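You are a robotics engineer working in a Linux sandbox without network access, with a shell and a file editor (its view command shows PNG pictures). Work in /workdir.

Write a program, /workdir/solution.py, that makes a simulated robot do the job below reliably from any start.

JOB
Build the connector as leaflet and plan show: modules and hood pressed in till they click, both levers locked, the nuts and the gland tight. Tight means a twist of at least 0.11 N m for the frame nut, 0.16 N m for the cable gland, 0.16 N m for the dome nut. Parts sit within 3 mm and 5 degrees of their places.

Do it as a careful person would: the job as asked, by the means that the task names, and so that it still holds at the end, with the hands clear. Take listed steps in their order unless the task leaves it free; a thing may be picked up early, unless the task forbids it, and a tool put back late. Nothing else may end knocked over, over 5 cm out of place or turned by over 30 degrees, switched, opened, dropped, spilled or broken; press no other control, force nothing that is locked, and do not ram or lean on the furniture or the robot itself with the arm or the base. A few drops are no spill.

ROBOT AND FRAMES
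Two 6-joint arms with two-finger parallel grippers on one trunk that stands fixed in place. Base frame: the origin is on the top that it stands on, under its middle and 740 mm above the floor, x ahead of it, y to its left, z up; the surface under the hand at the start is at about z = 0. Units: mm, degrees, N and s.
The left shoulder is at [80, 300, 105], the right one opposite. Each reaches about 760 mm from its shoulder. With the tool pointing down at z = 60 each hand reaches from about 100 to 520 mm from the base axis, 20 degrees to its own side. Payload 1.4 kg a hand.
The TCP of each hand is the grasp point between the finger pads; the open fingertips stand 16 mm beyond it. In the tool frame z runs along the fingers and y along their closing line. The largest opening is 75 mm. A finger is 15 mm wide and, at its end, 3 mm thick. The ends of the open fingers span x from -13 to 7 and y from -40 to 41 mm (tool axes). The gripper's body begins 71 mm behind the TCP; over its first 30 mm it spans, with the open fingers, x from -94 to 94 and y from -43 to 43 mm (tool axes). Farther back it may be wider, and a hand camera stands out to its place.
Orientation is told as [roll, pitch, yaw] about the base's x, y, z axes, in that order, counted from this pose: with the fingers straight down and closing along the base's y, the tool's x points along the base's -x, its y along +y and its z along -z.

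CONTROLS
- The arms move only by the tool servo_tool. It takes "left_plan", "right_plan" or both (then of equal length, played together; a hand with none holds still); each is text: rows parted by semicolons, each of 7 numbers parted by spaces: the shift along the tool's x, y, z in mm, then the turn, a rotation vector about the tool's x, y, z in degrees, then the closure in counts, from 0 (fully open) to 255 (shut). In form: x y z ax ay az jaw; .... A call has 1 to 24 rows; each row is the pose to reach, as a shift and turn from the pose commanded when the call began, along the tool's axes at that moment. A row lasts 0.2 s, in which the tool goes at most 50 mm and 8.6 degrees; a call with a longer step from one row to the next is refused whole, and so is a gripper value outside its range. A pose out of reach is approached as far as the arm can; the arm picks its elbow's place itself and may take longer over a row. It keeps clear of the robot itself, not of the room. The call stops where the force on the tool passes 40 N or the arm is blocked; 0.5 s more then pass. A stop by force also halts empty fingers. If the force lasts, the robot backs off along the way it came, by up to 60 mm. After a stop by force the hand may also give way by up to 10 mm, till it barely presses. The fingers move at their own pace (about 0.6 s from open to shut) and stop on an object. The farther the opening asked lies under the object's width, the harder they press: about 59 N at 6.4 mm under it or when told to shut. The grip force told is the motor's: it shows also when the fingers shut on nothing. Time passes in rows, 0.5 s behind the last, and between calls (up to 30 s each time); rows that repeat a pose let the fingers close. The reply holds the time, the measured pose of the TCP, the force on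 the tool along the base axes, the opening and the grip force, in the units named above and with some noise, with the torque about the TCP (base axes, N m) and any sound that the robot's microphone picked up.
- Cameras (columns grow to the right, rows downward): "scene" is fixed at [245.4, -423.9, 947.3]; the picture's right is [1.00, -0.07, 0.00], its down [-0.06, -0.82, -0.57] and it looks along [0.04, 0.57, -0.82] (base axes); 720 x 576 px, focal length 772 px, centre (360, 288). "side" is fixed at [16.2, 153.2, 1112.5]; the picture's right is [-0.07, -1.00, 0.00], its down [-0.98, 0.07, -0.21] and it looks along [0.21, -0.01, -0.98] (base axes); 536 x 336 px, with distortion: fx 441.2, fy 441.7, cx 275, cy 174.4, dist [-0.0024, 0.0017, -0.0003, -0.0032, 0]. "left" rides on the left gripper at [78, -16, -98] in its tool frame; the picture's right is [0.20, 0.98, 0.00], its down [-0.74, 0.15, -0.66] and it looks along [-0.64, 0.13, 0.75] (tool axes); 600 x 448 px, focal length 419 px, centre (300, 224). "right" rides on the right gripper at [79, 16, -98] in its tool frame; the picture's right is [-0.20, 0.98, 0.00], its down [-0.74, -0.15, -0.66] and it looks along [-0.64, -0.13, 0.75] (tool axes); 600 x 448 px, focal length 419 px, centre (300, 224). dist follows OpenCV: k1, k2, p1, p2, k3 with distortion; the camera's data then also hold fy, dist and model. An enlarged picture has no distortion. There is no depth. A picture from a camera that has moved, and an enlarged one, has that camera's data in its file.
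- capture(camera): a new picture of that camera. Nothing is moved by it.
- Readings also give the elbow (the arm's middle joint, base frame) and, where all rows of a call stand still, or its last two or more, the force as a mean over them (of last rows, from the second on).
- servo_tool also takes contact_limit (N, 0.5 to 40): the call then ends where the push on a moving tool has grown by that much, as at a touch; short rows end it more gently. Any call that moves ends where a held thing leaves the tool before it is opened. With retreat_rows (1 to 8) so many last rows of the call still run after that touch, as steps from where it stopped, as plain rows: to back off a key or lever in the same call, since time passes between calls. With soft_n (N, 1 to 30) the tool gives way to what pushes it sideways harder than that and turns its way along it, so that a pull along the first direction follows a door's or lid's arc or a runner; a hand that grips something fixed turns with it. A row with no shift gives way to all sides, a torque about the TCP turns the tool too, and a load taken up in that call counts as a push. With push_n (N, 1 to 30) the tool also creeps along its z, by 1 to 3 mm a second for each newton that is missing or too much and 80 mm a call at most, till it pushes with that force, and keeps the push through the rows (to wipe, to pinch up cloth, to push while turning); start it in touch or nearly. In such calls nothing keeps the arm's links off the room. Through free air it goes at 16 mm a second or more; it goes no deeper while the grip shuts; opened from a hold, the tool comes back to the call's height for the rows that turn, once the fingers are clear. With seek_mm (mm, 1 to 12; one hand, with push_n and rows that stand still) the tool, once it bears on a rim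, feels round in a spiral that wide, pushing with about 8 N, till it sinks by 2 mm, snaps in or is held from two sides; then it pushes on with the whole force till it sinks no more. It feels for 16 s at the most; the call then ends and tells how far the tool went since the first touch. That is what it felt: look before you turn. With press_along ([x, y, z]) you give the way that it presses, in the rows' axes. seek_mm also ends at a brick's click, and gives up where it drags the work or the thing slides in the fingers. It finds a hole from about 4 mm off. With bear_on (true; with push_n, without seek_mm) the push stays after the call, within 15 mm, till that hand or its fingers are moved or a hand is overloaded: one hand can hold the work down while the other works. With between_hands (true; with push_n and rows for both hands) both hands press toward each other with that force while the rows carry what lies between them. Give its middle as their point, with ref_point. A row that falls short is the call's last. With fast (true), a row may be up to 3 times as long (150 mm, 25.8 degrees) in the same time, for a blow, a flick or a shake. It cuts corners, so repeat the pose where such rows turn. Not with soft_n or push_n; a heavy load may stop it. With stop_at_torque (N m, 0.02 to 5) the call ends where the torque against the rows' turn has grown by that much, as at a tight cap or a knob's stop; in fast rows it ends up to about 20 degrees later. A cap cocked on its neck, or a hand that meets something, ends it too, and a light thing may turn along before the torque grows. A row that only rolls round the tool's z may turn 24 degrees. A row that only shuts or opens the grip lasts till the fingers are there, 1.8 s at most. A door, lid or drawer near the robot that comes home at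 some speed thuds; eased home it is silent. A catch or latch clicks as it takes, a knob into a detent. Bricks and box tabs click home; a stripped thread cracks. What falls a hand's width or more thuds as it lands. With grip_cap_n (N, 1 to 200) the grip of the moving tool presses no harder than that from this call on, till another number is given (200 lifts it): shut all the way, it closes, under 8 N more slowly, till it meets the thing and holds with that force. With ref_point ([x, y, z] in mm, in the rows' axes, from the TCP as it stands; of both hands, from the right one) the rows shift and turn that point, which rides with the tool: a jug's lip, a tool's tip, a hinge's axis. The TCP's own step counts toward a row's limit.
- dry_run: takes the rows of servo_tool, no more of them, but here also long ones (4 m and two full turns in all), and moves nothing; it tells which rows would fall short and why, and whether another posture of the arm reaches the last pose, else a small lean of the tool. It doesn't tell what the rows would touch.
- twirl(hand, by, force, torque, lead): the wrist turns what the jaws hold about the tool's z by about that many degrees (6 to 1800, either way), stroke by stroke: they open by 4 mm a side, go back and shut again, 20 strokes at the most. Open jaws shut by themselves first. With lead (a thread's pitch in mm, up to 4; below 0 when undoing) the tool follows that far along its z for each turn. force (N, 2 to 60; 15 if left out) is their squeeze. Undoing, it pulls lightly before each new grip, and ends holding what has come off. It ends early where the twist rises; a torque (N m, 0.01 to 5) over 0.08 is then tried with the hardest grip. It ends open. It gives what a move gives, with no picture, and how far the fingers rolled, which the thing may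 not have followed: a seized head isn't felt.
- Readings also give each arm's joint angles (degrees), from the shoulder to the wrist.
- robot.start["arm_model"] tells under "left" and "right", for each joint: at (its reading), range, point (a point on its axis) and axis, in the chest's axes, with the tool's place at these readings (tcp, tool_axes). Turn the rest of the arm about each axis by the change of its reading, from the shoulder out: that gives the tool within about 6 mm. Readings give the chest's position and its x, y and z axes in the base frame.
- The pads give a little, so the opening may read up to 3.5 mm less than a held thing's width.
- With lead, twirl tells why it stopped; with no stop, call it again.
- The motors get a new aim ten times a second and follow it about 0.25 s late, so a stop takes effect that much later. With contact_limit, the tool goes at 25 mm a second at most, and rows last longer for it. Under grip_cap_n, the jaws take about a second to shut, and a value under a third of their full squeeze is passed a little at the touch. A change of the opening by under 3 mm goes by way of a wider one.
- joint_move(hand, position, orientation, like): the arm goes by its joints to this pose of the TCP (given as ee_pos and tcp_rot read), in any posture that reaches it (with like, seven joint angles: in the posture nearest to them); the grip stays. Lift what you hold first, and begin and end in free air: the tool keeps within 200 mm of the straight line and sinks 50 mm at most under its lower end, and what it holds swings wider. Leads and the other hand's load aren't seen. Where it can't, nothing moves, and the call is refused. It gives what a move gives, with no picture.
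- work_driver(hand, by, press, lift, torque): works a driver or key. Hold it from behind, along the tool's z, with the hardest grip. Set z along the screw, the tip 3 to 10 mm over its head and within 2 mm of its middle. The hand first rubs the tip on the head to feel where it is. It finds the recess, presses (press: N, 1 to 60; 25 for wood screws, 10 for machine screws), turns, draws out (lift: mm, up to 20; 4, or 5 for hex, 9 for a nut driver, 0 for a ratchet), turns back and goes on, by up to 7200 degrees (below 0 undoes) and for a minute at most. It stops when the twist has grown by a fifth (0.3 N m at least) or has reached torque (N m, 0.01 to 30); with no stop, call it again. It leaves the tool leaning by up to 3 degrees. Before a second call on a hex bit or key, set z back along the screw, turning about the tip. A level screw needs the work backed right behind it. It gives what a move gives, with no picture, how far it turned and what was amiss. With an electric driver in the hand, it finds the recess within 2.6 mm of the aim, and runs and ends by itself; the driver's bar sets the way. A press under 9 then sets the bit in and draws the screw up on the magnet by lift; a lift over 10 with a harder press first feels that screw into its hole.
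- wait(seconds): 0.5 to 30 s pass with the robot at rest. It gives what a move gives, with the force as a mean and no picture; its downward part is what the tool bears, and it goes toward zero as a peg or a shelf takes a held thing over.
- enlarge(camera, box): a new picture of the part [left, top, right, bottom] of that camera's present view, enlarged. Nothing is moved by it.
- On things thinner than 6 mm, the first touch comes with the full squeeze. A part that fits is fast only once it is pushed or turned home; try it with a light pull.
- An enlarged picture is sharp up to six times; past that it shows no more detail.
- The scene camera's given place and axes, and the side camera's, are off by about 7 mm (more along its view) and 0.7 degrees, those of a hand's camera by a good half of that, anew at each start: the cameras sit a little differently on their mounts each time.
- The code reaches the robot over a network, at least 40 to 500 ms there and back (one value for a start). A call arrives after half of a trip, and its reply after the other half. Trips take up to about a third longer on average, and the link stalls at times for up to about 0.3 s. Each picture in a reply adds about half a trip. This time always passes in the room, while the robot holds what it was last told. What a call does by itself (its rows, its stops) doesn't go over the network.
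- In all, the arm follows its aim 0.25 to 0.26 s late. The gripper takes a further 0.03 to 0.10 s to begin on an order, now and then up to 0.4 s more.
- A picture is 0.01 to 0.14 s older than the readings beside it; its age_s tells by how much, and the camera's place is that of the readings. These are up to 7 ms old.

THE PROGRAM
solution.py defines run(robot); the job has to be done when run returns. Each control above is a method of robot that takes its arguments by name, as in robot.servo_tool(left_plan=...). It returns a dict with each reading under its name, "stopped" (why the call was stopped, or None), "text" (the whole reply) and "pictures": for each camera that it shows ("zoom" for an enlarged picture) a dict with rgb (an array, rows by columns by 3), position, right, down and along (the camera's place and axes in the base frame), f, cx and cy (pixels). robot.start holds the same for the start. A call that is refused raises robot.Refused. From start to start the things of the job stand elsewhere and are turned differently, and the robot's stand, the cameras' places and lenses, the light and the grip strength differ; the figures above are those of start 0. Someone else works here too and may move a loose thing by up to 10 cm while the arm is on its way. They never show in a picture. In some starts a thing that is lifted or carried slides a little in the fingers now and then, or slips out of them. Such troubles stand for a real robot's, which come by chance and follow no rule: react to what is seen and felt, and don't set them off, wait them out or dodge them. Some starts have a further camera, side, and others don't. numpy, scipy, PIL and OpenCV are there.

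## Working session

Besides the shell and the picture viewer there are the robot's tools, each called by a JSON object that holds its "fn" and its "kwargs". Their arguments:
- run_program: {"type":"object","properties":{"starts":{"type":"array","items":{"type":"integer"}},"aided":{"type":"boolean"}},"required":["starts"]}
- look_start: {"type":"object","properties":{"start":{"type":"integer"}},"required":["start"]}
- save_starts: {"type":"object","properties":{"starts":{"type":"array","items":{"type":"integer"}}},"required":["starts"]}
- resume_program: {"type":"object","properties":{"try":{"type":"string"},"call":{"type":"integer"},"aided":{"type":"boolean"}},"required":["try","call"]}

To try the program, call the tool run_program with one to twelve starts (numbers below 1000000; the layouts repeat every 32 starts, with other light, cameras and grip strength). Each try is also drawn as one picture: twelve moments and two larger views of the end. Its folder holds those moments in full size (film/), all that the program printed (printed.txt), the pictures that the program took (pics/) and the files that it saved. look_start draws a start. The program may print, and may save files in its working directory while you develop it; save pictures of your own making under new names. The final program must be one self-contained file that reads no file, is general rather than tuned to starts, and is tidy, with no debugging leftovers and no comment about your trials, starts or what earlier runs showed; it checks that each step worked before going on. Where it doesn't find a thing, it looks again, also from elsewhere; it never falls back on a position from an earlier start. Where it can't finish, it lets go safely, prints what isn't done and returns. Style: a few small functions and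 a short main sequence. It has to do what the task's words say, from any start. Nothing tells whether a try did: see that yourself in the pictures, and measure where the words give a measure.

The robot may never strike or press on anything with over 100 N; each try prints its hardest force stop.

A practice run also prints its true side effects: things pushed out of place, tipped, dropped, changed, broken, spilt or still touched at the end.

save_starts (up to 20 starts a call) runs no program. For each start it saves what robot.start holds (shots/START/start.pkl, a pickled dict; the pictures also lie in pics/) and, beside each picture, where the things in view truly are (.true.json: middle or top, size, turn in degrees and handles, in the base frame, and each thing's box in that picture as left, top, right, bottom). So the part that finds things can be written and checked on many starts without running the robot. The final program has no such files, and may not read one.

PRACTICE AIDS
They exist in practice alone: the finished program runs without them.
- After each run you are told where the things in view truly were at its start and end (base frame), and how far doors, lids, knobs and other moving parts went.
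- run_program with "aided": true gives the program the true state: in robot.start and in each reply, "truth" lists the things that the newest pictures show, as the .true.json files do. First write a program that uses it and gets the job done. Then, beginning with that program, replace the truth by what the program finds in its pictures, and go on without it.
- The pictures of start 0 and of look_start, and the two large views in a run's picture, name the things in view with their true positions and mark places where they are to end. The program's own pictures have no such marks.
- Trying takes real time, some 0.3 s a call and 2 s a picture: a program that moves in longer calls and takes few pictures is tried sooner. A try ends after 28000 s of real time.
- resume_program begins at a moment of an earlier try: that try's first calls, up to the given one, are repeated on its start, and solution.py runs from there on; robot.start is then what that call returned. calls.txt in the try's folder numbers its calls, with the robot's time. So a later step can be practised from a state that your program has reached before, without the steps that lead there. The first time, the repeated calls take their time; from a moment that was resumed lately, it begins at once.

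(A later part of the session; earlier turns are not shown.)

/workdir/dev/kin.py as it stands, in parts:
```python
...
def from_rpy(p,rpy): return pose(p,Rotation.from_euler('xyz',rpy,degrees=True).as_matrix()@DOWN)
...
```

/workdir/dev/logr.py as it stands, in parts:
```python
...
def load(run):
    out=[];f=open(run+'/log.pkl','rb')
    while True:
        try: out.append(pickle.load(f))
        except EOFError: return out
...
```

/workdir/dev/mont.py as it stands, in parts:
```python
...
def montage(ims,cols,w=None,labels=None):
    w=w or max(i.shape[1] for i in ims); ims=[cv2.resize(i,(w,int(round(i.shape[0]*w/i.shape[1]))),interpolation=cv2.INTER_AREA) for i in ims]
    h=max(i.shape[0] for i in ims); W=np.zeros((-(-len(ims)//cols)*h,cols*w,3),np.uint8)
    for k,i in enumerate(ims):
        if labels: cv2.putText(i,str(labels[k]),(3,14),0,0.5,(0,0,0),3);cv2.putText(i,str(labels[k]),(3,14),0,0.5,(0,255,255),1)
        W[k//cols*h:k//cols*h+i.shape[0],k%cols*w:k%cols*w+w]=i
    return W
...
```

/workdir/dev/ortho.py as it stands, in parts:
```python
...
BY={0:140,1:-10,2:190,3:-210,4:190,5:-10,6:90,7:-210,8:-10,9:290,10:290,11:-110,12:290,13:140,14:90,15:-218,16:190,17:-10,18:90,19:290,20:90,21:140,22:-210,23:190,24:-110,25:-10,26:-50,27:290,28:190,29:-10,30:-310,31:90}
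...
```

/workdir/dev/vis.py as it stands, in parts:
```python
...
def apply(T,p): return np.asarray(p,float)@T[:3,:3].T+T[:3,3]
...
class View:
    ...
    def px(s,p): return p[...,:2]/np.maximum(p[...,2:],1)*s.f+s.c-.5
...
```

View /workdir/start0/pics/000_scene.png

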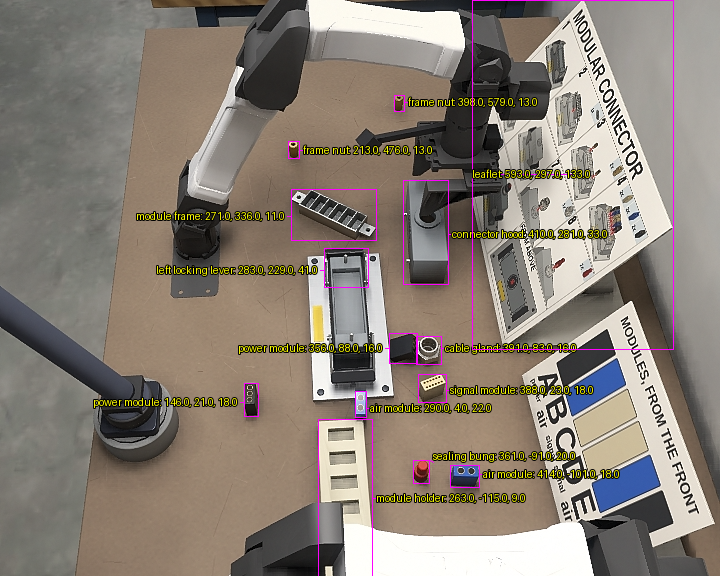

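```bash
cd /workdir; cat dev/fit_base.py dev/armerr.py dev/ortho.py dev/mont.py; python3 -c "
import pickle
P=pickle.load(open('dev/joint.pkl','rb'))[0]
for k in P: print(k,{p:round(float(v),2) for p,v in P[k].items()})
P=pickle.load(open('dev/finger.pkl','rb'))[0];print({p:round(float(v),2) for p,v in P.items()})
T=pickle.load(open('truth_all.pkl','rb'))
for t in T[0]: print(t)
"; ls runs; ls runs/010_start0 runs/010_start0/pics | head -60
```

```text
import sys;sys.path.insert(0,'/workdir/dev')
from vis import *;from logr import *;from mont import montage
import pickle
P0=dict(pw=107,pl=235,sx=43.2,sy=107,sd=9,sz=10.5,yx=-41.7,yw=13,yl=59.5,cw=41,cl=147,cz=66,gw=47,gl=153,gz=60,kw=37,kl=105,ty=63.5,td=5,tz=82)
def lever(s):
    return [np.array([[x,s*y,z] for x in xs for y,z in ((42,38),(42,46),(68,62),(80,68),(100,45),(90,22))]) for xs in ((24,28),(-24,-28))]+[box(56,22,22,48,(0,s*92))]
def base(P):
    g=type('o',(),P)
    return Model([box(g.pw,g.pl,0,8),box(g.cw,g.cl,g.gz,g.cz),*[rod(g.sd,8,g.sz,(i*g.sx,j*g.sy),16) for i in(1,-1) for j in (1,-1)],*[rod(g.td,g.cz,g.tz,(0,j*g.ty),12) for j in (1,-1)]],
      [rect(g.yw,g.yl,8,(g.yx,0)),rect(g.kw,g.kl,g.cz),rect(g.gw,g.gl,g.gz)],[box(g.gw,g.gl,8,g.gz),*lever(1),*lever(-1)],step=3)
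if __name__=='__main__':
  V=[rgb(v) for v in views('runs/007_start2') if v['tag'] in('base','down')]
  st=np.array([v['rgb'] for v in V]).astype(np.float32).mean(3);fm=cv2.dilate((np.percentile(st,80,axis=0)<105).astype(np.uint8),np.ones((9,9)))
  B=pose((283,190,0));M=base(P0);ims=[];out=[]
  for v in V:
    w=View(v);w.free=1-fm;T=inv(w.T)@B
    c=[w.slide(M,pose(R=rot(unit(T[:3,3])*a))@T,60) for a in (-6,-3,0,3,6)]
    sc,T1=max(c,key=lambda x:x[0])
    T2,q,H=w.fit(M,T1,[30,30,30,10,10,10],reaches=(10,8,6,4,4,3,3,2,2))
    out.append((v,T2,q));ims.append(w.draw(M,T2))
    tcp=from_rpy(v['read']['left_ee_pos'],v['read']['left_tcp_rot']);true=B@inv(T2)@inv(w.T)@tcp
    print(v['file'][-12:-9],round(sc,2),round(q,2),np.array(v['read']['left_joint angles'])[[0,1,3,4,5,6]].round(),gap(tcp,true).round(1))
  pickle.dump((out,fm),open('dev/basefit.pkl','wb'))
  cv2.imwrite('pics/m.png',montage(ims[::9],3,600))
import sys;sys.path.insert(0,'/workdir/dev')
from vis import *;from logr import *
import pickle
from scipy.optimize import least_squares
PAR,objs,cams=pickle.load(open('dev/joint.pkl','rb'))
AX=[2,1,1,1,0,2]
def torques(h,q,masses):
    c=chain(h,q);tau=np.zeros(6)
    pts=[(1,(0,0,132),masses[0]),(2,(122,0,45),masses[1]),(3,(20,0,-60),masses[2]),(4,(0,0,-20),masses[3]),(5,(masses[5],0,-50),masses[4])]
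    for j in range(6):
        ax=c[j][:3,AX[j]]*([-SIGN[h],1,1,1,SIGN[h],SIGN[h]][j])
        for l,p,m in pts:
            if l>=j: tau[j]+=ax@np.cross((apply(c[l],p)-c[j][:3,3])/1000,[0,0,-9.81*m])
    return tau
for run,h in (('runs/007_start2','left'),('runs/008_start5','left'),('runs/008_start5','right')):
    V=[v for v in views(run) if v['file'] in cams and v['cam']==h]
    Q=[];TC=[];RC=[]
    for v in V:
        r=v['read'];T=from_rpy(r[h+'_ee_pos'],r[h+'_tcp_rot']);Q.append(ik(h,T));TC.append(inv(cams[v['file']]));RC.append(cam_pose(v))
    Q=np.array(Q);X=[inv(fk(h,q))@c for q,c in zip(Q,RC)];X0=X[0]@nudge(np.mean([gap(X[0],x) for x in X],0))
    print(run,h,len(V),'mount spread',np.std([gap(X0,x) for x in X],0))
    tau=np.array([torques(h,q,[1.2,1.0,.4,.4,.8,0]) for q in Q]);print('tau',tau.mean(0),tau.std(0))
    def res(x,mode):
        out=[]
        for q,t,tc,rc in zip(Q,tau,TC,RC):
            dq=x[:6].copy()
            if mode>0: dq+=x[12:18]*t
            if mode>1: dq+=x[18:24]*np.tanh(t/.03)
            M=fk(h,q+dq)@inv(fk(h,q))@rc@nudge(x[6:12])
            if mode>2: M=nudge(x[24:30])@M
            out.append(gap(M@pose((0,0,200)),tc@pose((0,0,200)))*[1,1,.5,3,3,3])
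        return np.r_[np.ravel(out),x*.05]
    for mode in (0,1,2,3):
        s=least_squares(res,np.zeros(30),args=(mode,),loss='soft_l1')
        r=s.fun[:-30].reshape(-1,6)/[1,1,.5,3,3,3]
        print(mode,'mad',1.48*np.median(np.abs(r),0),'\n    off',s.x[:6],'cam',s.x[6:12],'\n    comp',s.x[12:18],'back',s.x[18:24],'base',s.x[24:])
    pickle.dump((Q,TC,RC,tau),open(f'dev/arm_{run[-1]}{h}.pkl','wb'))
import sys;sys.path.insert(0,'/workdir/dev')
from vis import *;from mont import montage
import pickle
BY={0:140,1:-10,2:190,3:-210,4:190,5:-10,6:90,7:-210,8:-10,9:290,10:290,11:-110,12:290,13:140,14:90,15:-218,16:190,17:-10,18:90,19:290,20:90,21:140,22:-210,23:190,24:-110,25:-10,26:-50,27:290,28:190,29:-10,30:-310,31:90}
if __name__=='__main__':
  ims=[];k=5.5
  for s in range(32):
    d=pickle.load(open(f'shots/{s}/start.pkl','rb'))
    xs=np.arange(950,-350,-k);ys=np.arange(1350,-1350,-k);G=np.stack([*np.meshgrid(xs,ys,indexing='ij'),np.zeros((len(xs),len(ys)))],-1);out=0
    for c in ('side','scene'):
        w=View(d['pictures'][c]);u=w.px(apply(inv(w.T),G)).astype(np.float32);im=cv2.remap(w.rgb[:,:,::-1].copy(),u[...,0],u[...,1],cv2.INTER_LINEAR);out=np.where(im.any(2)[...,None],im,out).astype(np.uint8)
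    for y in range(-1200,1201,300): cv2.line(out,(int((1350-y)/k),0),(int((1350-y)/k),12),(0,0,255) if y else (0,255,0),2)
    for y in (300,-300): cv2.circle(out,(int((1350-y)/k),int(890/k)),4,(0,255,0),-1)
    ims.append(out)
  cv2.imwrite('pics/m.png',montage(ims,4,None,list(range(32))))
import sys,cv2,numpy as np
def montage(ims,cols,w=None,labels=None):
    w=w or max(i.shape[1] for i in ims); ims=[cv2.resize(i,(w,int(round(i.shape[0]*w/i.shape[1]))),interpolation=cv2.INTER_AREA) for i in ims]
    h=max(i.shape[0] for i in ims); W=np.zeros((-(-len(ims)//cols)*h,cols*w,3),np.uint8)
    for k,i in enumerate(ims):
        if labels: cv2.putText(i,str(labels[k]),(3,14),0,0.5,(0,0,0),3);cv2.putText(i,str(labels[k]),(3,14),0,0.5,(0,255,255),1)
        W[k//cols*h:k//cols*h+i.shape[0],k%cols*w:k%cols*w+w]=i
    return W
if __name__=='__main__':
    cols,w=int(sys.argv[1]),int(sys.argv[2]);fs=sys.argv[3:]
    cv2.imwrite('/workdir/pics/m.png',montage([cv2.imread(f) for f in fs],cols,w,[f.split('/')[-1][:-4] for f in fs]))
base {'pw': 108.73, 'pl': 239.26, 'sx': 43.99, 'sy': 108.92, 'sd': 9.81, 'sz': 8.73, 'yx': -42.98, 'yw': 13.67, 'yl': 59.65, 'cw': 41.71, 'cl': 147.86, 'cz': 65.02, 'gw': 48.52, 'gl': 154.23, 'gz': 57.74, 'kw': 41.69, 'kl': 107.02, 'ty': 63.6, 'td': 3.12, 'tz': 81.24}
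air module {'w': 13.95, 'l': 30.27, 'h': 35.46, 'd': 6.83, 'p': 6.51, 'q': 0.0}
power module {'w': 13.81, 'l': 30.35, 'h': 35.54, 'd': 4.94, 'p': 8.68, 'q': 0.0}
signal module {'w': 14.12, 'l': 30.79, 'h': 35.48, 'd': 2.28, 'p': 4.35, 'q': 3.59}
module frame {'l': 102.24, 'w': 36.67, 'h': 21.78, 'el': 72.21, 'ew': 19.63, 'e0': 13.29, 'e1': 13.35, 'sw': 17.01, 'sl': 32.38, 'p': 16.99, 'hd': 6.99, 'hx': 63.63}
frame nut {'d0': 13.84, 'z1': 11.03, 'd1': 15.52, 'z2': 24.76, 'd3': 13.44, 'h': 25.04, 'hd': 6.29}
sealing bung {'d0': 17.67, 'z1': 19.21, 'd1': 12.82, 'h': 38.46}
cable gland {'d0': 23.95, 'z1': 7.87, 'd1': 37.14, 'z2': 18.23, 'd2': 27.03, 'h': 29.85, 'hd': 19.09}
dome nut {'d0': 36.1, 'z1': 14.99, 'd1': 24.2, 'h': 22.09, 'hd': 14.3}
connector hood {'l': 154.08, 'w': 50.21, 'h': 59.01, 'd': 39.22, 'z': 63.82, 'px': 45.12, 'pz': 13.35, 'pd': 5.28, 'pl': 30.53, 'hd': 24.68}
module holder {'l': 200.09, 'w': 59.94, 'h': 17.19, 'sw': 16.85, 'sl': 32.98, 'p': 32.06}
{'z0': 14.49, 'f0': 6.31, 'b0': -5.86, 'o0': 2.81, 'i0': -0.0, 'z1': -12.38, 'f1': 6.34, 'b1': -29.24, 'o1': 7.6, 'i1': 0.81, 'z2': -45.0, 'f2': 6.41, 'b2': -58.85, 'o2': 21.17, 'i2': 2.98}
{'name': 'module frame', 'centre': [271.0, 336.0, 11.0], 'size': [144.0, 37.0, 22.0], 'yaw': -34.0, 'tilt': 0, 'foot_top_z': [0.0, 22.0]}
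{'name': 'sealing bung', 'centre': [361.0, -91.0, 20.0], 'size': [18.0, 18.0, 40.0], 'yaw': 99.0, 'tilt': 0, 'foot_top_z': [0.0, 40.0]}
{'name': 'frame nut', 'centre': [398.0, 579.0, 13.0], 'size': [16.0, 16.0, 26.0], 'yaw': 142.0, 'tilt': 0, 'foot_top_z': [0.0, 26.0]}
{'name': 'frame nut', 'centre': [213.0, 476.0, 13.0], 'size': [16.0, 16.0, 26.0], 'yaw': 178.0, 'tilt': 0, 'foot_top_z': [0.0, 26.0]}
{'name': 'power module', 'centre': [146.0, 21.0, 18.0], 'size': [14.0, 31.0, 36.0], 'yaw': 179.0, 'tilt': 0, 'foot_top_z': [0.0, 36.0]}
{'name': 'air module', 'centre': [290.0, 4.0, 22.0], 'size': [14.0, 31.0, 36.0], 'yaw': 175.0, 'tilt': 19, 'foot_top_z': [0.0, 44.0]}
{'name': 'signal module', 'centre': [388.0, 23.0, 18.0], 'size': [14.0, 31.0, 36.0], 'yaw': 109.0, 'tilt': 0, 'foot_top_z': [0.0, 36.0]}
{'name': 'signal module', 'centre': [409.0, -208.0, 18.0], 'size': [14.0, 31.0, 36.0], 'yaw': -29.0, 'tilt': 0, 'foot_top_z': [0.0, 36.0]}
{'name': 'air module', 'centre': [414.0, -101.0, 18.0], 'size': [14.0, 31.0, 36.0], 'yaw': -96.0, 'tilt': 0, 'foot_top_z': [0.0, 36.0]}
{'name': 'power module', 'centre': [356.0, 88.0, 16.0], 'size': [14.0, 31.0, 36.0], 'yaw': -6.0, 'tilt': 55, 'foot_top_z': [-1.0, 32.0]}
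{'name': 'connector hood', 'centre': [410.0, 281.0, 33.0], 'size': [155.0, 62.0, 65.0], 'yaw': -93.0, 'tilt': 0, 'foot_top_z': [0.0, 65.0], 'box': [70, 5, 464, 236]}
{'name': 'cable gland', 'centre': [391.0, 83.0, 16.0], 'size': [32.0, 37.0, 31.0], 'yaw': -78.0, 'tilt': 0, 'foot_top_z': [0.0, 31.0]}
{'name': 'dome nut', 'centre': [184.0, -231.0, 11.0], 'size': [36.0, 36.0, 22.0], 'yaw': -156.0, 'tilt': 0, 'foot_top_z': [0.0, 23.0]}
{'name': 'left locking lever', 'centre': [283.0, 229.0, 41.0], 'handles': [[283.0, 242.0, 34.0]], 'moves': 'turns', 'axis': [-1.0, 0.0, 0.0], 'pivot': [283.0, 185.0, 42.0], 'now': 35.0, 'shut_open': [0.0, 35.0]}
{'name': 'leaflet', 'centre': [593.0, 297.0, 133.0], 'size': [420.0, 193.0, 265.0], 'yaw': -89.0, 'tilt': 0, 'foot_top_z': [0.0, 265.0], 'box': [0, 188, 579, 448]}
{'name': 'module holder', 'centre': [263.0, -115.0, 9.0], 'size': [200.0, 60.0, 18.0], 'yaw': -90.0, 'tilt': 0, 'foot_top_z': [0.0, 18.0]}
002_start1
004_start4
005_start4
006_start4
007_start2
008_start5
009_start2
010_start0
runs/010_start0:
calls.txt
dbg.txt
film
film.png
log.pkl
pics
printed.txt
solution.py

runs/010_start0/pics:
000_left.json
000_left.png
000_right.json
000_right.png
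000_scene.json
000_scene.png
000_side.json
000_side.png
003_left.json
003_left.png
004_right.json
004_right.png
010_left.json
010_left.png
012_left.json
012_left.png
014_left.json
014_left.png
017_left.json
017_left.png
019_left.json
019_left.png
022_left.json
022_left.png
024_left.json
024_left.png
026_left.json
026_left.png
029_left.json
029_left.png
031_left.json
031_left.png
034_left.json
034_left.png
036_left.json
036_left.png
038_left.json
038_left.png
041_left.json
041_left.png
043_left.json
043_left.png
048_right.json
048_right.png
051_right.json
051_right.png
053_right.json
053_right.png
055_right.json
```

```bash
cd /workdir; cat > /tmp/a.py <<'E'
import sys;sys.path.insert(0,'/workdir/dev')
from ortho import *
T=pickle.load(open('truth_all.pkl','rb'))
im=np.full((520,1500,3),255,np.uint8);im2=im.copy()
col={'module frame':(0,160,0),'connector hood':(0,0,255),'leaflet':(0,0,0),'module holder':(200,200,0)}
for s in T:
    if s in(15,26): continue
    for t in T[s]:
        if 'size' not in t: continue
        x,y,_=t['centre'];c=col.get(t['name'],(255,0,0) if t['size'][0]<100 else (128,128,128))
        cv2.circle(im,(int(750-(y-BY[s])),int((700-x)*.75)),3,c,-1);cv2.circle(im2,(int(750-y),int((700-x)*.75)),3,c,-1)
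for m in (im,im2):
    for y in range(-700,701,100): cv2.putText(m,str(y),(750-y-10,12),0,.4,(0,0,0))
    for x in range(100,701,100): cv2.putText(m,str(x),(0,int((700-x)*.75)),0,.4,(0,0,0))
cv2.imwrite('pics/m.png',cv2.resize(np.vstack([im,im2]),None,fx=.8,fy=.8,interpolation=cv2.INTER_AREA))
print([ (t['name'],t['centre'],t.get('yaw')) for t in T[26] if 'lever' in t['name'] or 'holder' in t['name']],[ (t['name'],t['centre'],t.get('yaw')) for t in T[15]])
print([(s,[(t['name'][:4],t['centre'][0],t['centre'][1]-BY[s],t['yaw']) for t in T[s] if t.get('size',[0])[0]>250]) for s in range(0,32,3)])
ims=[]
for s in range(32):
    d=pickle.load(open(f'shots/{s}/start.pkl','rb'));w=View(d['pictures']['scene'])
    for h in('left','right'):
        P=from_rpy(d[h+'_ee_pos'],d[h+'_tcp_rot']);c=apply(inv(w.T),apply(P,(-10,0,-80)));u=w.px(c);r=int(150*w.f/c[2])
        if (u>r).all() and (u<w.size-r).all() and c[2]<800: ims.append(cv2.resize(w.rgb[int(u[1])-r:int(u[1])+r,int(u[0])-r:int(u[0])+r,::-1],(300,300)))
cv2.imwrite('pics/m2.png',montage(ims[:10],5))
E
python3 /tmp/a.py
```

```text
[('module holder', [263.0, -265.0, 9.0], -90.0)] [('module frame', [110.0, -125.0, 11.0], 173.0), ('sealing bung', [594.0, -306.0, 20.0], 111.0), ('frame nut', [-2.0, -95.0, 13.0], -16.0), ('frame nut', [182.0, 7.0, 13.0], -175.0), ('power module', [351.0, -404.0, 18.0], -20.0), ('air module', [594.0, -363.0, 18.0], -134.0), ('signal module', [704.0, -379.0, 18.0], 58.0), ('signal module', [241.0, -236.0, 7.0], -75.0), ('air module', [556.0, -329.0, 18.0], -114.0), ('power module', [323.0, -356.0, 18.0], -125.0), ('connector hood', [344.0, -62.0, 33.0], -24.0), ('cable gland', [309.0, -444.0, 16.0], -164.0), ('dome nut', [312.0, -538.0, 11.0], 11.0), ('leaflet', [484.0, 77.0, 133.0], -44.0), ('module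 holder', [515.0, -426.0, 9.0], -45.0), ('right locking lever', [411.0, -294.0, 41.0], None)]
[(0, [('leaf', 593.0, 157.0, -89.0)]), (3, []), (6, [('leaf', 559.0, 143.0, -92.0), ('modu', 553.0, -299.0, -95.0)]), (9, [('leaf', 597.0, 182.0, -95.0)]), (12, [('leaf', 609.0, 177.0, -85.0)]), (15, [('leaf', 484.0, 295.0, -44.0)]), (18, [('leaf', 567.0, 167.0, -101.0)]), (21, [('leaf', 580.0, 149.0, -90.0)]), (24, [('modu', 600.0, -238.0, -110.0)]), (27, [('leaf', 599.0, 174.0, -94.0)]), (30, [('leaf', 589.0, 191.0, -84.0)])]
```

View /workdir/pics/m.png

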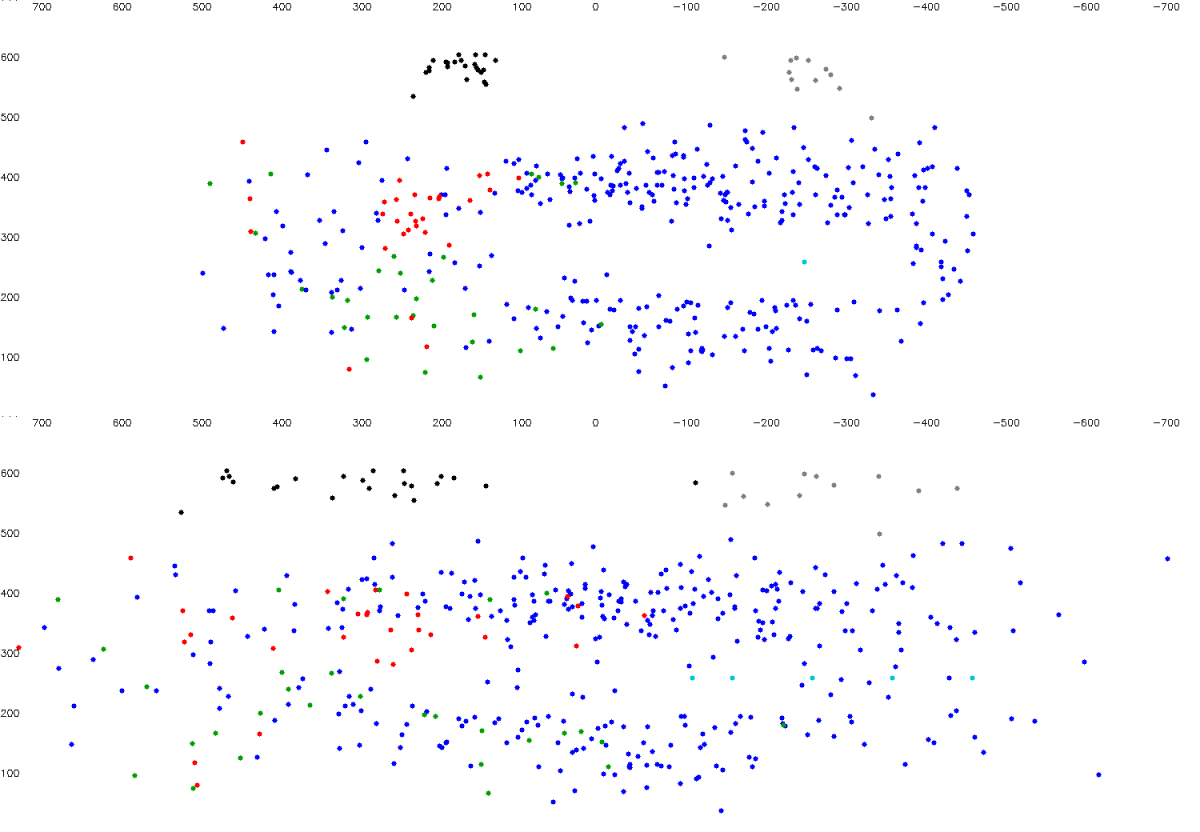

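View /workdir/pics/m2.png

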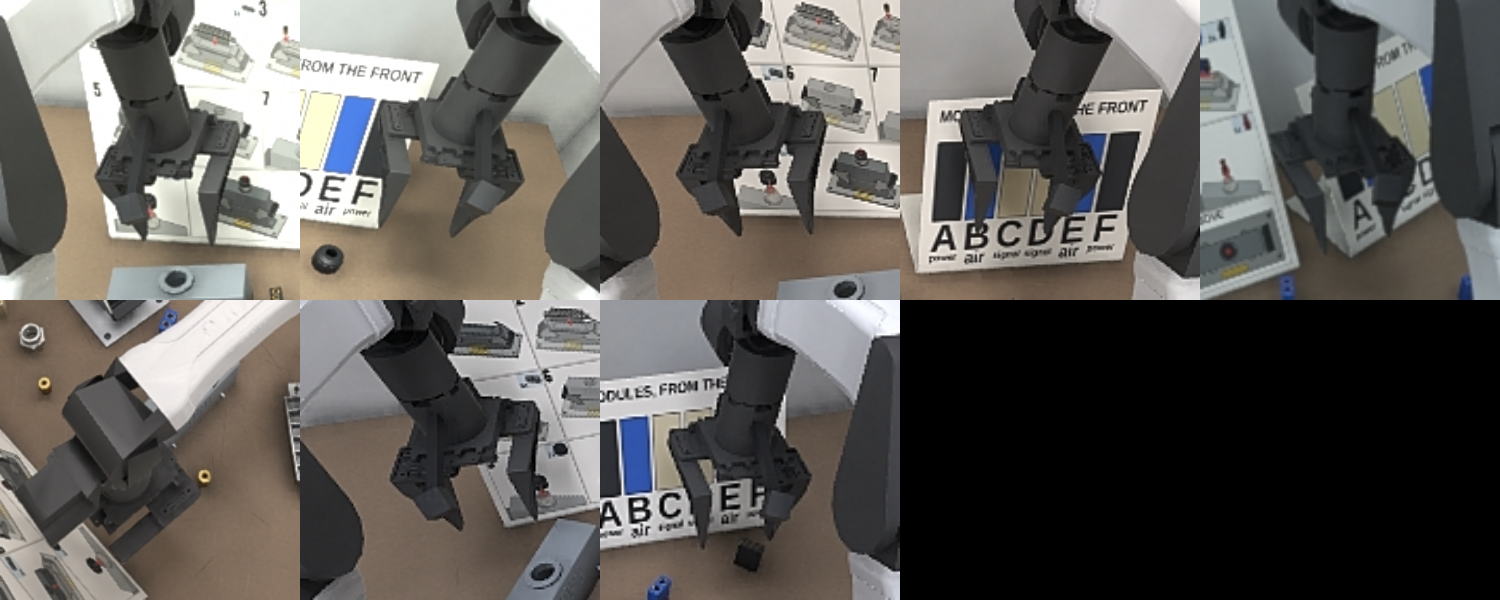

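```bash
mkdir -p /workdir/src; cd /workdir; cat > src/a_geometry.py <<'E'
"""Build the modular connector with two arms and their hand cameras.

Every part is found by fitting its edges in the pictures. The same fits, on the fixed base, correct
the arms' readings. Poses are 4 x 4 matrices in the robot's frame; units are mm, degrees and N.
"""
from functools import lru_cache
from itertools import product

import cv2
import numpy as np
from numpy.linalg import inv, norm
from scipy.spatial import ConvexHull


class Trouble(Exception):
    """A step did not work."""


# ---------------------------------------------------------------- geometry

def pose(x=0, y=0, z=0, rx=0, ry=0, rz=0):
    """A shift and a rotation vector as a matrix."""
    T = np.eye(4)
    T[:3, :3] = cv2.Rodrigues(np.radians([rx, ry, rz], dtype=float))[0]
    T[:3, 3] = x, y, z
    return T


def gap(A, B):
    """The shift and rotation vector that lead from A to B, in A's axes."""
    D = inv(A) @ B
    R = D[:3, :3]
    axis = np.array([R[2, 1] - R[1, 2], R[0, 2] - R[2, 0], R[1, 0] - R[0, 1]]) / 2
    angle = np.arctan2(norm(axis), (np.trace(R) - 1) / 2)
    turn = cv2.Rodrigues(R)[0].ravel() if angle > 3 else axis * angle / max(norm(axis), 1e-12)
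    return np.concatenate([D[:3, 3], np.degrees(turn)])


def apply(T, points):
    return np.asarray(points, float) @ T[:3, :3].T + T[:3, 3]


def unit(v):
    return v / norm(v, axis=-1, keepdims=True)


def about(point, turn):
    """The motion that turns by a rotation vector about a point."""
    return pose(*point, *turn) @ pose(*-np.asarray(point, float))


def carry(T):
    """The matrix that takes a small shift and turn from T's axes to the outer ones."""
    A = np.zeros((6, 6))
    A[:3, :3] = A[3:, 3:] = T[:3, :3]
    A[:3, 3:] = np.radians(np.cross(T[:3, 3], T[:3, :3].T)).T
    return A


def heading(T):
    return np.degrees(np.arctan2(T[1, 0], T[0, 0]))


def rect(x, y, z, at=(0, 0)):
    return np.array([[at[0] + i * x / 2, at[1] + j * y / 2, z] for i, j in ((1, 1), (-1, 1), (-1, -1), (1, -1))])


def ring(d, z, at=(0, 0), n=24):
    a = np.arange(n) * 2 * np.pi / n
    return np.c_[at[0] + d / 2 * np.cos(a), at[1] + d / 2 * np.sin(a), np.full(n, z)]


def box(x, y, z0, z1, at=(0, 0)):
    return np.r_[rect(x, y, z0, at), rect(x, y, z1, at)]


def rod(d, z0, z1, at=(0, 0), n=24):
    return np.r_[ring(d, z0, at, n), ring(d, z1, at, n)]


class Shape:
    """Convex solids and flat marks, with points along their edges; plain solids have no such points."""

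    def __init__(self, solids=(), marks=(), plain=(), step=2.0):
        self.solids = [np.asarray(points, float) for points in (*solids, *plain)]
        hulls = [ConvexHull(points) for points in self.solids]
        self.planes = [np.unique(hull.equations.round(5), axis=0) for hull in hulls]
        lines = []
        for hull in hulls[:len(solids)]:
            for i, neighbours in enumerate(hull.neighbors):
                for j in neighbours[neighbours > i]:
                    n1, n2 = hull.equations[[i, j], :3]
                    if n1 @ n2 < 0.9999:
                        ends = hull.points[np.intersect1d(hull.simplices[i], hull.simplices[j])]
                        lines.append((*ends, n1, n2, n1 @ n2 < 0.85))
        for points in marks:
            n = unit(np.cross(points[1] - points[0], points[2] - points[1]))
            lines += [(a, b, n, n, True) for a, b in zip(points, np.roll(points, -1, 0))]
        rows = [np.zeros((0, 13))]
        for a, b, n1, n2, sharp in lines:
            count = max(1, round(norm(b - a) / step))
            along = (np.arange(count)[:, None] + 0.5) / count
            rows.append(np.c_[a + (b - a) * along, np.tile(np.r_[unit(b - a), n1, n2, sharp], (count, 1))])
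        self.edges = np.vstack(rows)  # point, direction, both faces' normals, sharp or not

    def plus(self, other, T):
        """This shape with another one set at T."""
        both, edges = Shape(), other.edges.copy()
        edges[:, :12] = (edges[:, :12].reshape(-1, 3) @ T[:3, :3].T).reshape(-1, 12)
        edges[:, :3] += T[:3, 3]
        both.solids = self.solids + [apply(T, points) for points in other.solids]
        both.planes = self.planes + [planes @ inv(T) for planes in other.planes]
        both.edges = np.vstack([self.edges, edges])
        return both

    def distance(self, points):
        """How far the points lie outside the shape, at least."""
        starts = np.cumsum([0] + [len(planes) for planes in self.planes[:-1]])
        planes = np.vstack(self.planes)
        return np.maximum.reduceat(planes[:, :3] @ points.T + planes[:, 3:], starts).min(0)

    def hides(self, eye, points):
        hidden = np.zeros(len(points), bool)
        for planes in self.planes:
            a = points @ planes[:, :3].T + planes[:, 3] + 0.05
            b = planes[:, :3] @ eye + planes[:, 3] + 0.05
            t = a / (a - b + 1e-12)
            enter = np.where(a > 0, np.where(b > 0, 9, t), 0).max(1)
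            hidden |= enter < np.where((b > 0) & (a <= 0), t, 1).min(1)
        return hidden

    def outline(self, eye):
        """The edge points that show from the eye."""
        edges = self.edges
        sight = unit(eye - edges[:, :3])
        f1, f2 = (sight * edges[:, 6:9]).sum(1), (sight * edges[:, 9:12]).sum(1)
        edges = edges[np.where(edges[:, 12] > 0, np.maximum(f1, f2) > 0.12, f1 * f2 < 0)]
        return edges[~self.hides(eye, edges[:, :3])]


E
cat > src/b_view.py <<'E'
# ---------------------------------------------------------------- pictures

class View:
    """A hand camera's picture, with the camera's pose and the shapes that hide parts of it."""

    def __init__(self, picture, camera):
        self.rgb, self.f, self.camera = picture['rgb'], picture['f'], camera
        self.centre = np.array([picture['cx'], picture['cy']]) - 0.5
        self.size = np.array(self.rgb.shape[1::-1])
        self.tone = cv2.GaussianBlur(np.sqrt(self.rgb.astype(np.float32) * 255), (0, 0), 0.8)
        self.free = np.ones(self.rgb.shape[:2], bool)
        self.hiders = []
        self.strength = None

    def pixels(self, points):
        p = apply(inv(self.camera), points)
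        return p[..., :2] / np.maximum(p[..., 2:], 1) * self.f + self.centre

    def rays(self, pixels):
        flat = (np.asarray(pixels, float) - self.centre) / self.f
        return np.concatenate([flat, np.ones_like(flat[..., :1])], -1) @ self.camera[:3, :3].T

    def ground(self, pixels, z=0):
        """Where the pixels' rays reach the height z."""
        rays, eye = self.rays(pixels), self.camera[:3, 3]
        return eye + rays * (z - eye[2]) / np.minimum(rays[..., 2:], -0.02)

    def cover(self, shape, T, grow=0):
        """The pixels that a shape covers."""
        mask = np.zeros(self.free.shape, np.uint8)
        for solid in shape.solids:
            corners = self.pixels(apply(T, solid)).clip(-9000, 9000)
            if apply(inv(self.camera) @ T, solid)[:, 2].min() > 5:
                cv2.fillConvexPoly(mask, cv2.convexHull(corners.round().astype(np.int32)), 1)
        return cv2.dilate(mask, np.ones((2 * grow + 1,) * 2, np.uint8)) > 0

    def samples(self, shape, T):
        """The shape's edge points in sight: in its own frame, as pixels, and the edges' normals there."""
        eye = self.camera[:3, 3]
        edges = shape.outline(apply(inv(T), eye))
        points = apply(T, edges[:, :3])
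        at = self.pixels(points)
        along = self.pixels(points + 0.1 * edges[:, 3:6] @ T[:3, :3].T) - at
        ok = (at > 3).all(1) & (at < self.size - 4).all(1)
        ok &= norm(along, axis=1) * norm(points - eye, axis=1) / self.f > 0.02
        ok[ok] = self.free[at[ok, 1].astype(int), at[ok, 0].astype(int)]
        for hider, place in self.hiders:
            ok[ok] = ~hider.hides(apply(inv(place), eye), apply(inv(place), points[ok]))
        return edges[ok, :3], at[ok], unit(along[ok])[:, ::-1] * [1, -1]

    def match(self, at, normals, reach):
        """How far along each normal the picture's nearest clear edge lies, and how sure that is."""
        steps = np.arange(-reach - 2, reach + 3)
        line = at[:, None] + steps[None, :, None] * normals[:, None]
        aside = (normals[:, ::-1] * [1, -1])[:, None]
        tones = sum(cv2.remap(self.tone, np.float32(line + side * aside), None, cv2.INTER_LINEAR,
                              borderMode=cv2.BORDER_REPLICATE) for side in (-1.2, 0, 1.2))
        slope = norm(tones[:, 2:] - tones[:, :-2], axis=2) / 6
        a, b, c = slope[:, :-2], slope[:, 1:-1], slope[:, 2:]
        merit = ((b >= a) & (b > c)) * b / (b + 8) * np.exp(-0.7 * (steps[2:-2] / reach) ** 2)
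        best = np.arange(len(at)), merit.argmax(1)
        a, b, c = a[best], b[best], c[best]
        offset = best[1] - reach + np.clip(0.5 * (a - c) / np.minimum(a - 2 * b + c, -1e-6), -0.5, 0.5)
        return offset, np.where(merit[best] > 0, b * b / (b * b + 25), 0)

    def edge_maps(self):
        """How strong an edge there is near each pixel, for twelve directions."""
        if self.strength is None:
            gx, gy = (cv2.Sobel(self.tone, -1, i, 1 - i, scale=1 / 8) for i in (1, 0))
            xx, xy, yy = (gx * gx).sum(2), (gx * gy).sum(2), (gy * gy).sum(2)
            angle, power = 0.5 * np.arctan2(2 * xy, xx - yy), (xx + yy) / (xx + yy + 30) * self.free
            maps = [power * np.cos(angle - np.float32(k * np.pi / 12)) ** 16 for k in range(12)]
            self.strength = np.array([cv2.GaussianBlur(cv2.dilate(m, np.ones((3, 3))), (0, 0), 1.2) for m in maps])
        return self.strength

    def slide(self, shape, T, reach):
        """Shift the shape across the picture, by so many pixels at most, to where its edges fit best."""
        _, at, normals = self.samples(shape, T)
        if len(at) < 10:
            return 0, T
        maps, keep = self.edge_maps(), slice(None, None, len(at) // 300 + 1)
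        bins = np.round(np.arctan2(normals[keep, 1], normals[keep, 0]) * 12 / np.pi).astype(int) % 12
        steps = np.arange(-reach, reach + 1)
        x, y = ((at[keep, k, None].round().astype(int) + steps).clip(0, self.size[k] - 1) for k in (0, 1))
        scores = maps[bins[:, None, None], y[:, :, None], x[:, None, :]].mean(0)
        row, column = np.unravel_index(scores.argmax(), scores.shape)
        a, b = unit(self.rays([at.mean(0), at.mean(0) + steps[[column, row]]]))
        shift = (b - a) * norm(T[:3, 3] - self.camera[:3, 3])
        return scores.max(), pose(*shift) @ T

    def fit(self, shape, T, prior, reaches=(8, 6, 4, 3, 2, 2), home=None):
        """Fit the shape's edges, held to home (else T) by the information matrix prior.

        Gives the pose, the share of the edges that were found and the picture's information on the pose.
        """
        home = T if home is None else home
        for reach in reaches:
            points, at, normals = self.samples(shape, T)
            if len(points) < 10:
                return T, 0, np.zeros((6, 6))
            offset, sure = self.match(at, normals, reach)
            seen = inv(self.camera) @ T
            p = apply(seen, points)
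            shift = np.c_[normals, -(normals * p[:, :2]).sum(1) / p[:, 2]] * (self.f / p[:, 2:]) @ seen[:3, :3]
            J, x, pull = np.c_[shift, np.radians(np.cross(points, shift))], np.zeros(6), prior @ gap(home, T)
            for _ in range(5):
                weight = sure / (1 + ((offset - J @ x) / (0.3 * reach)) ** 2) ** 2 / (0.7 * reach) ** 2
                info = J.T * weight @ J
                x = np.linalg.solve(info + prior, J.T * weight @ offset - pull)
            T = T @ pose(*x)
        return T, (sure * np.exp(-((offset - J @ x) / 1.2) ** 2)).sum() / (len(offset) + 5), info


def leeway(sigmas, T=np.eye(4)):
    """The information matrix for a pose T whose shifts and turns, in the outer axes, have these spreads."""
    turn = np.kron(np.eye(2), T[:3, :3])
    return turn.T @ np.diag(1 / np.square(sigmas)) @ turn


E
cat > /tmp/a.py <<'E'
import sys;sys.path.insert(0,'/workdir/dev')
from ortho import *
ims=[]
for s in (1,4,8,12,17,25):
    d=pickle.load(open(f'shots/{s}/start.pkl','rb'));ims.append(d['pictures']['scene']['rgb'][:,:,::-1])
cv2.imwrite('pics/m.png',montage(ims,3,560))
print({k:v for k,v in d.items() if k not in('pictures','arm_model','text','truth')})
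E
python3 /tmp/a.py; head -c 600 runs/010_start0/calls.txt
```

```text
{'stopped': None, 'clock': 0.0, 'left_ee_pos': [397.0, 296.9, 113.7], 'left_tcp_rot': [-0.3, 1.3, 0.0], 'left_contact_force': [0.8, -0.7, -0.2], 'left_ft_torque': [0.02, 0.0, 0.01], 'left_grip_width': 74.9, 'left_grasp_force': 0.1, 'left_joint angles': [0.3, 25.7, 0.0, 75.7, 79.8, 89.7, 0.3], 'left_elbow': [194.6, 299.7, 344.5], 'right_ee_pos': [398.2, -297.1, 120.7], 'right_tcp_rot': [0.2, 1.5, -0.1], 'right_contact_force': [-0.8, -0.3, -0.2], 'right_ft_torque': [0.0, 0.01, 0.01], 'right_grip_width': 74.9, 'right_grasp_force': 0.0, 'right_joint angles': [0.3, 26.3, 0.0, 73.3, 81.9, 89.8, 0.4], 'right_elbow': [197.6, -298.8, 341.0], 'chest position': [0.1, -0.1, 105.1], 'chest axes': [[1.0, 0.0, 0.0], [0.0, 1.0, 0.0], [0.0, 0.0, 1.0]]}
1 1.8 s servo_tool
2 3.7 s servo_tool
3 3.8 s capture
4 4.0 s capture
5 6.8 s servo_tool
6 9.2 s servo_tool
7 13.1 s servo_tool
8 13.2 s capture
9 15.3 s servo_tool
10 15.4 s capture
11 17.6 s servo_tool
12 17.7 s capture
13 19.9 s servo_tool
14 20.0 s capture
15 22.1 s servo_tool
16 22.3 s capture
17 26.1 s servo_tool
18 26.2 s capture
19 28.3 s servo_tool
20 28.4 s capture
21 30.6 s servo_tool
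22 30.7 s capture
23 32.8 s servo_tool
24 33.0 s capture
25 34.9 s servo_tool
26 35.0 s capture
27 39.0 s servo_tool
28 39.1 s capture
29 41.3 s servo_tool
30 41.4 s capture
31 43.5 s servo_tool
32 43.
```

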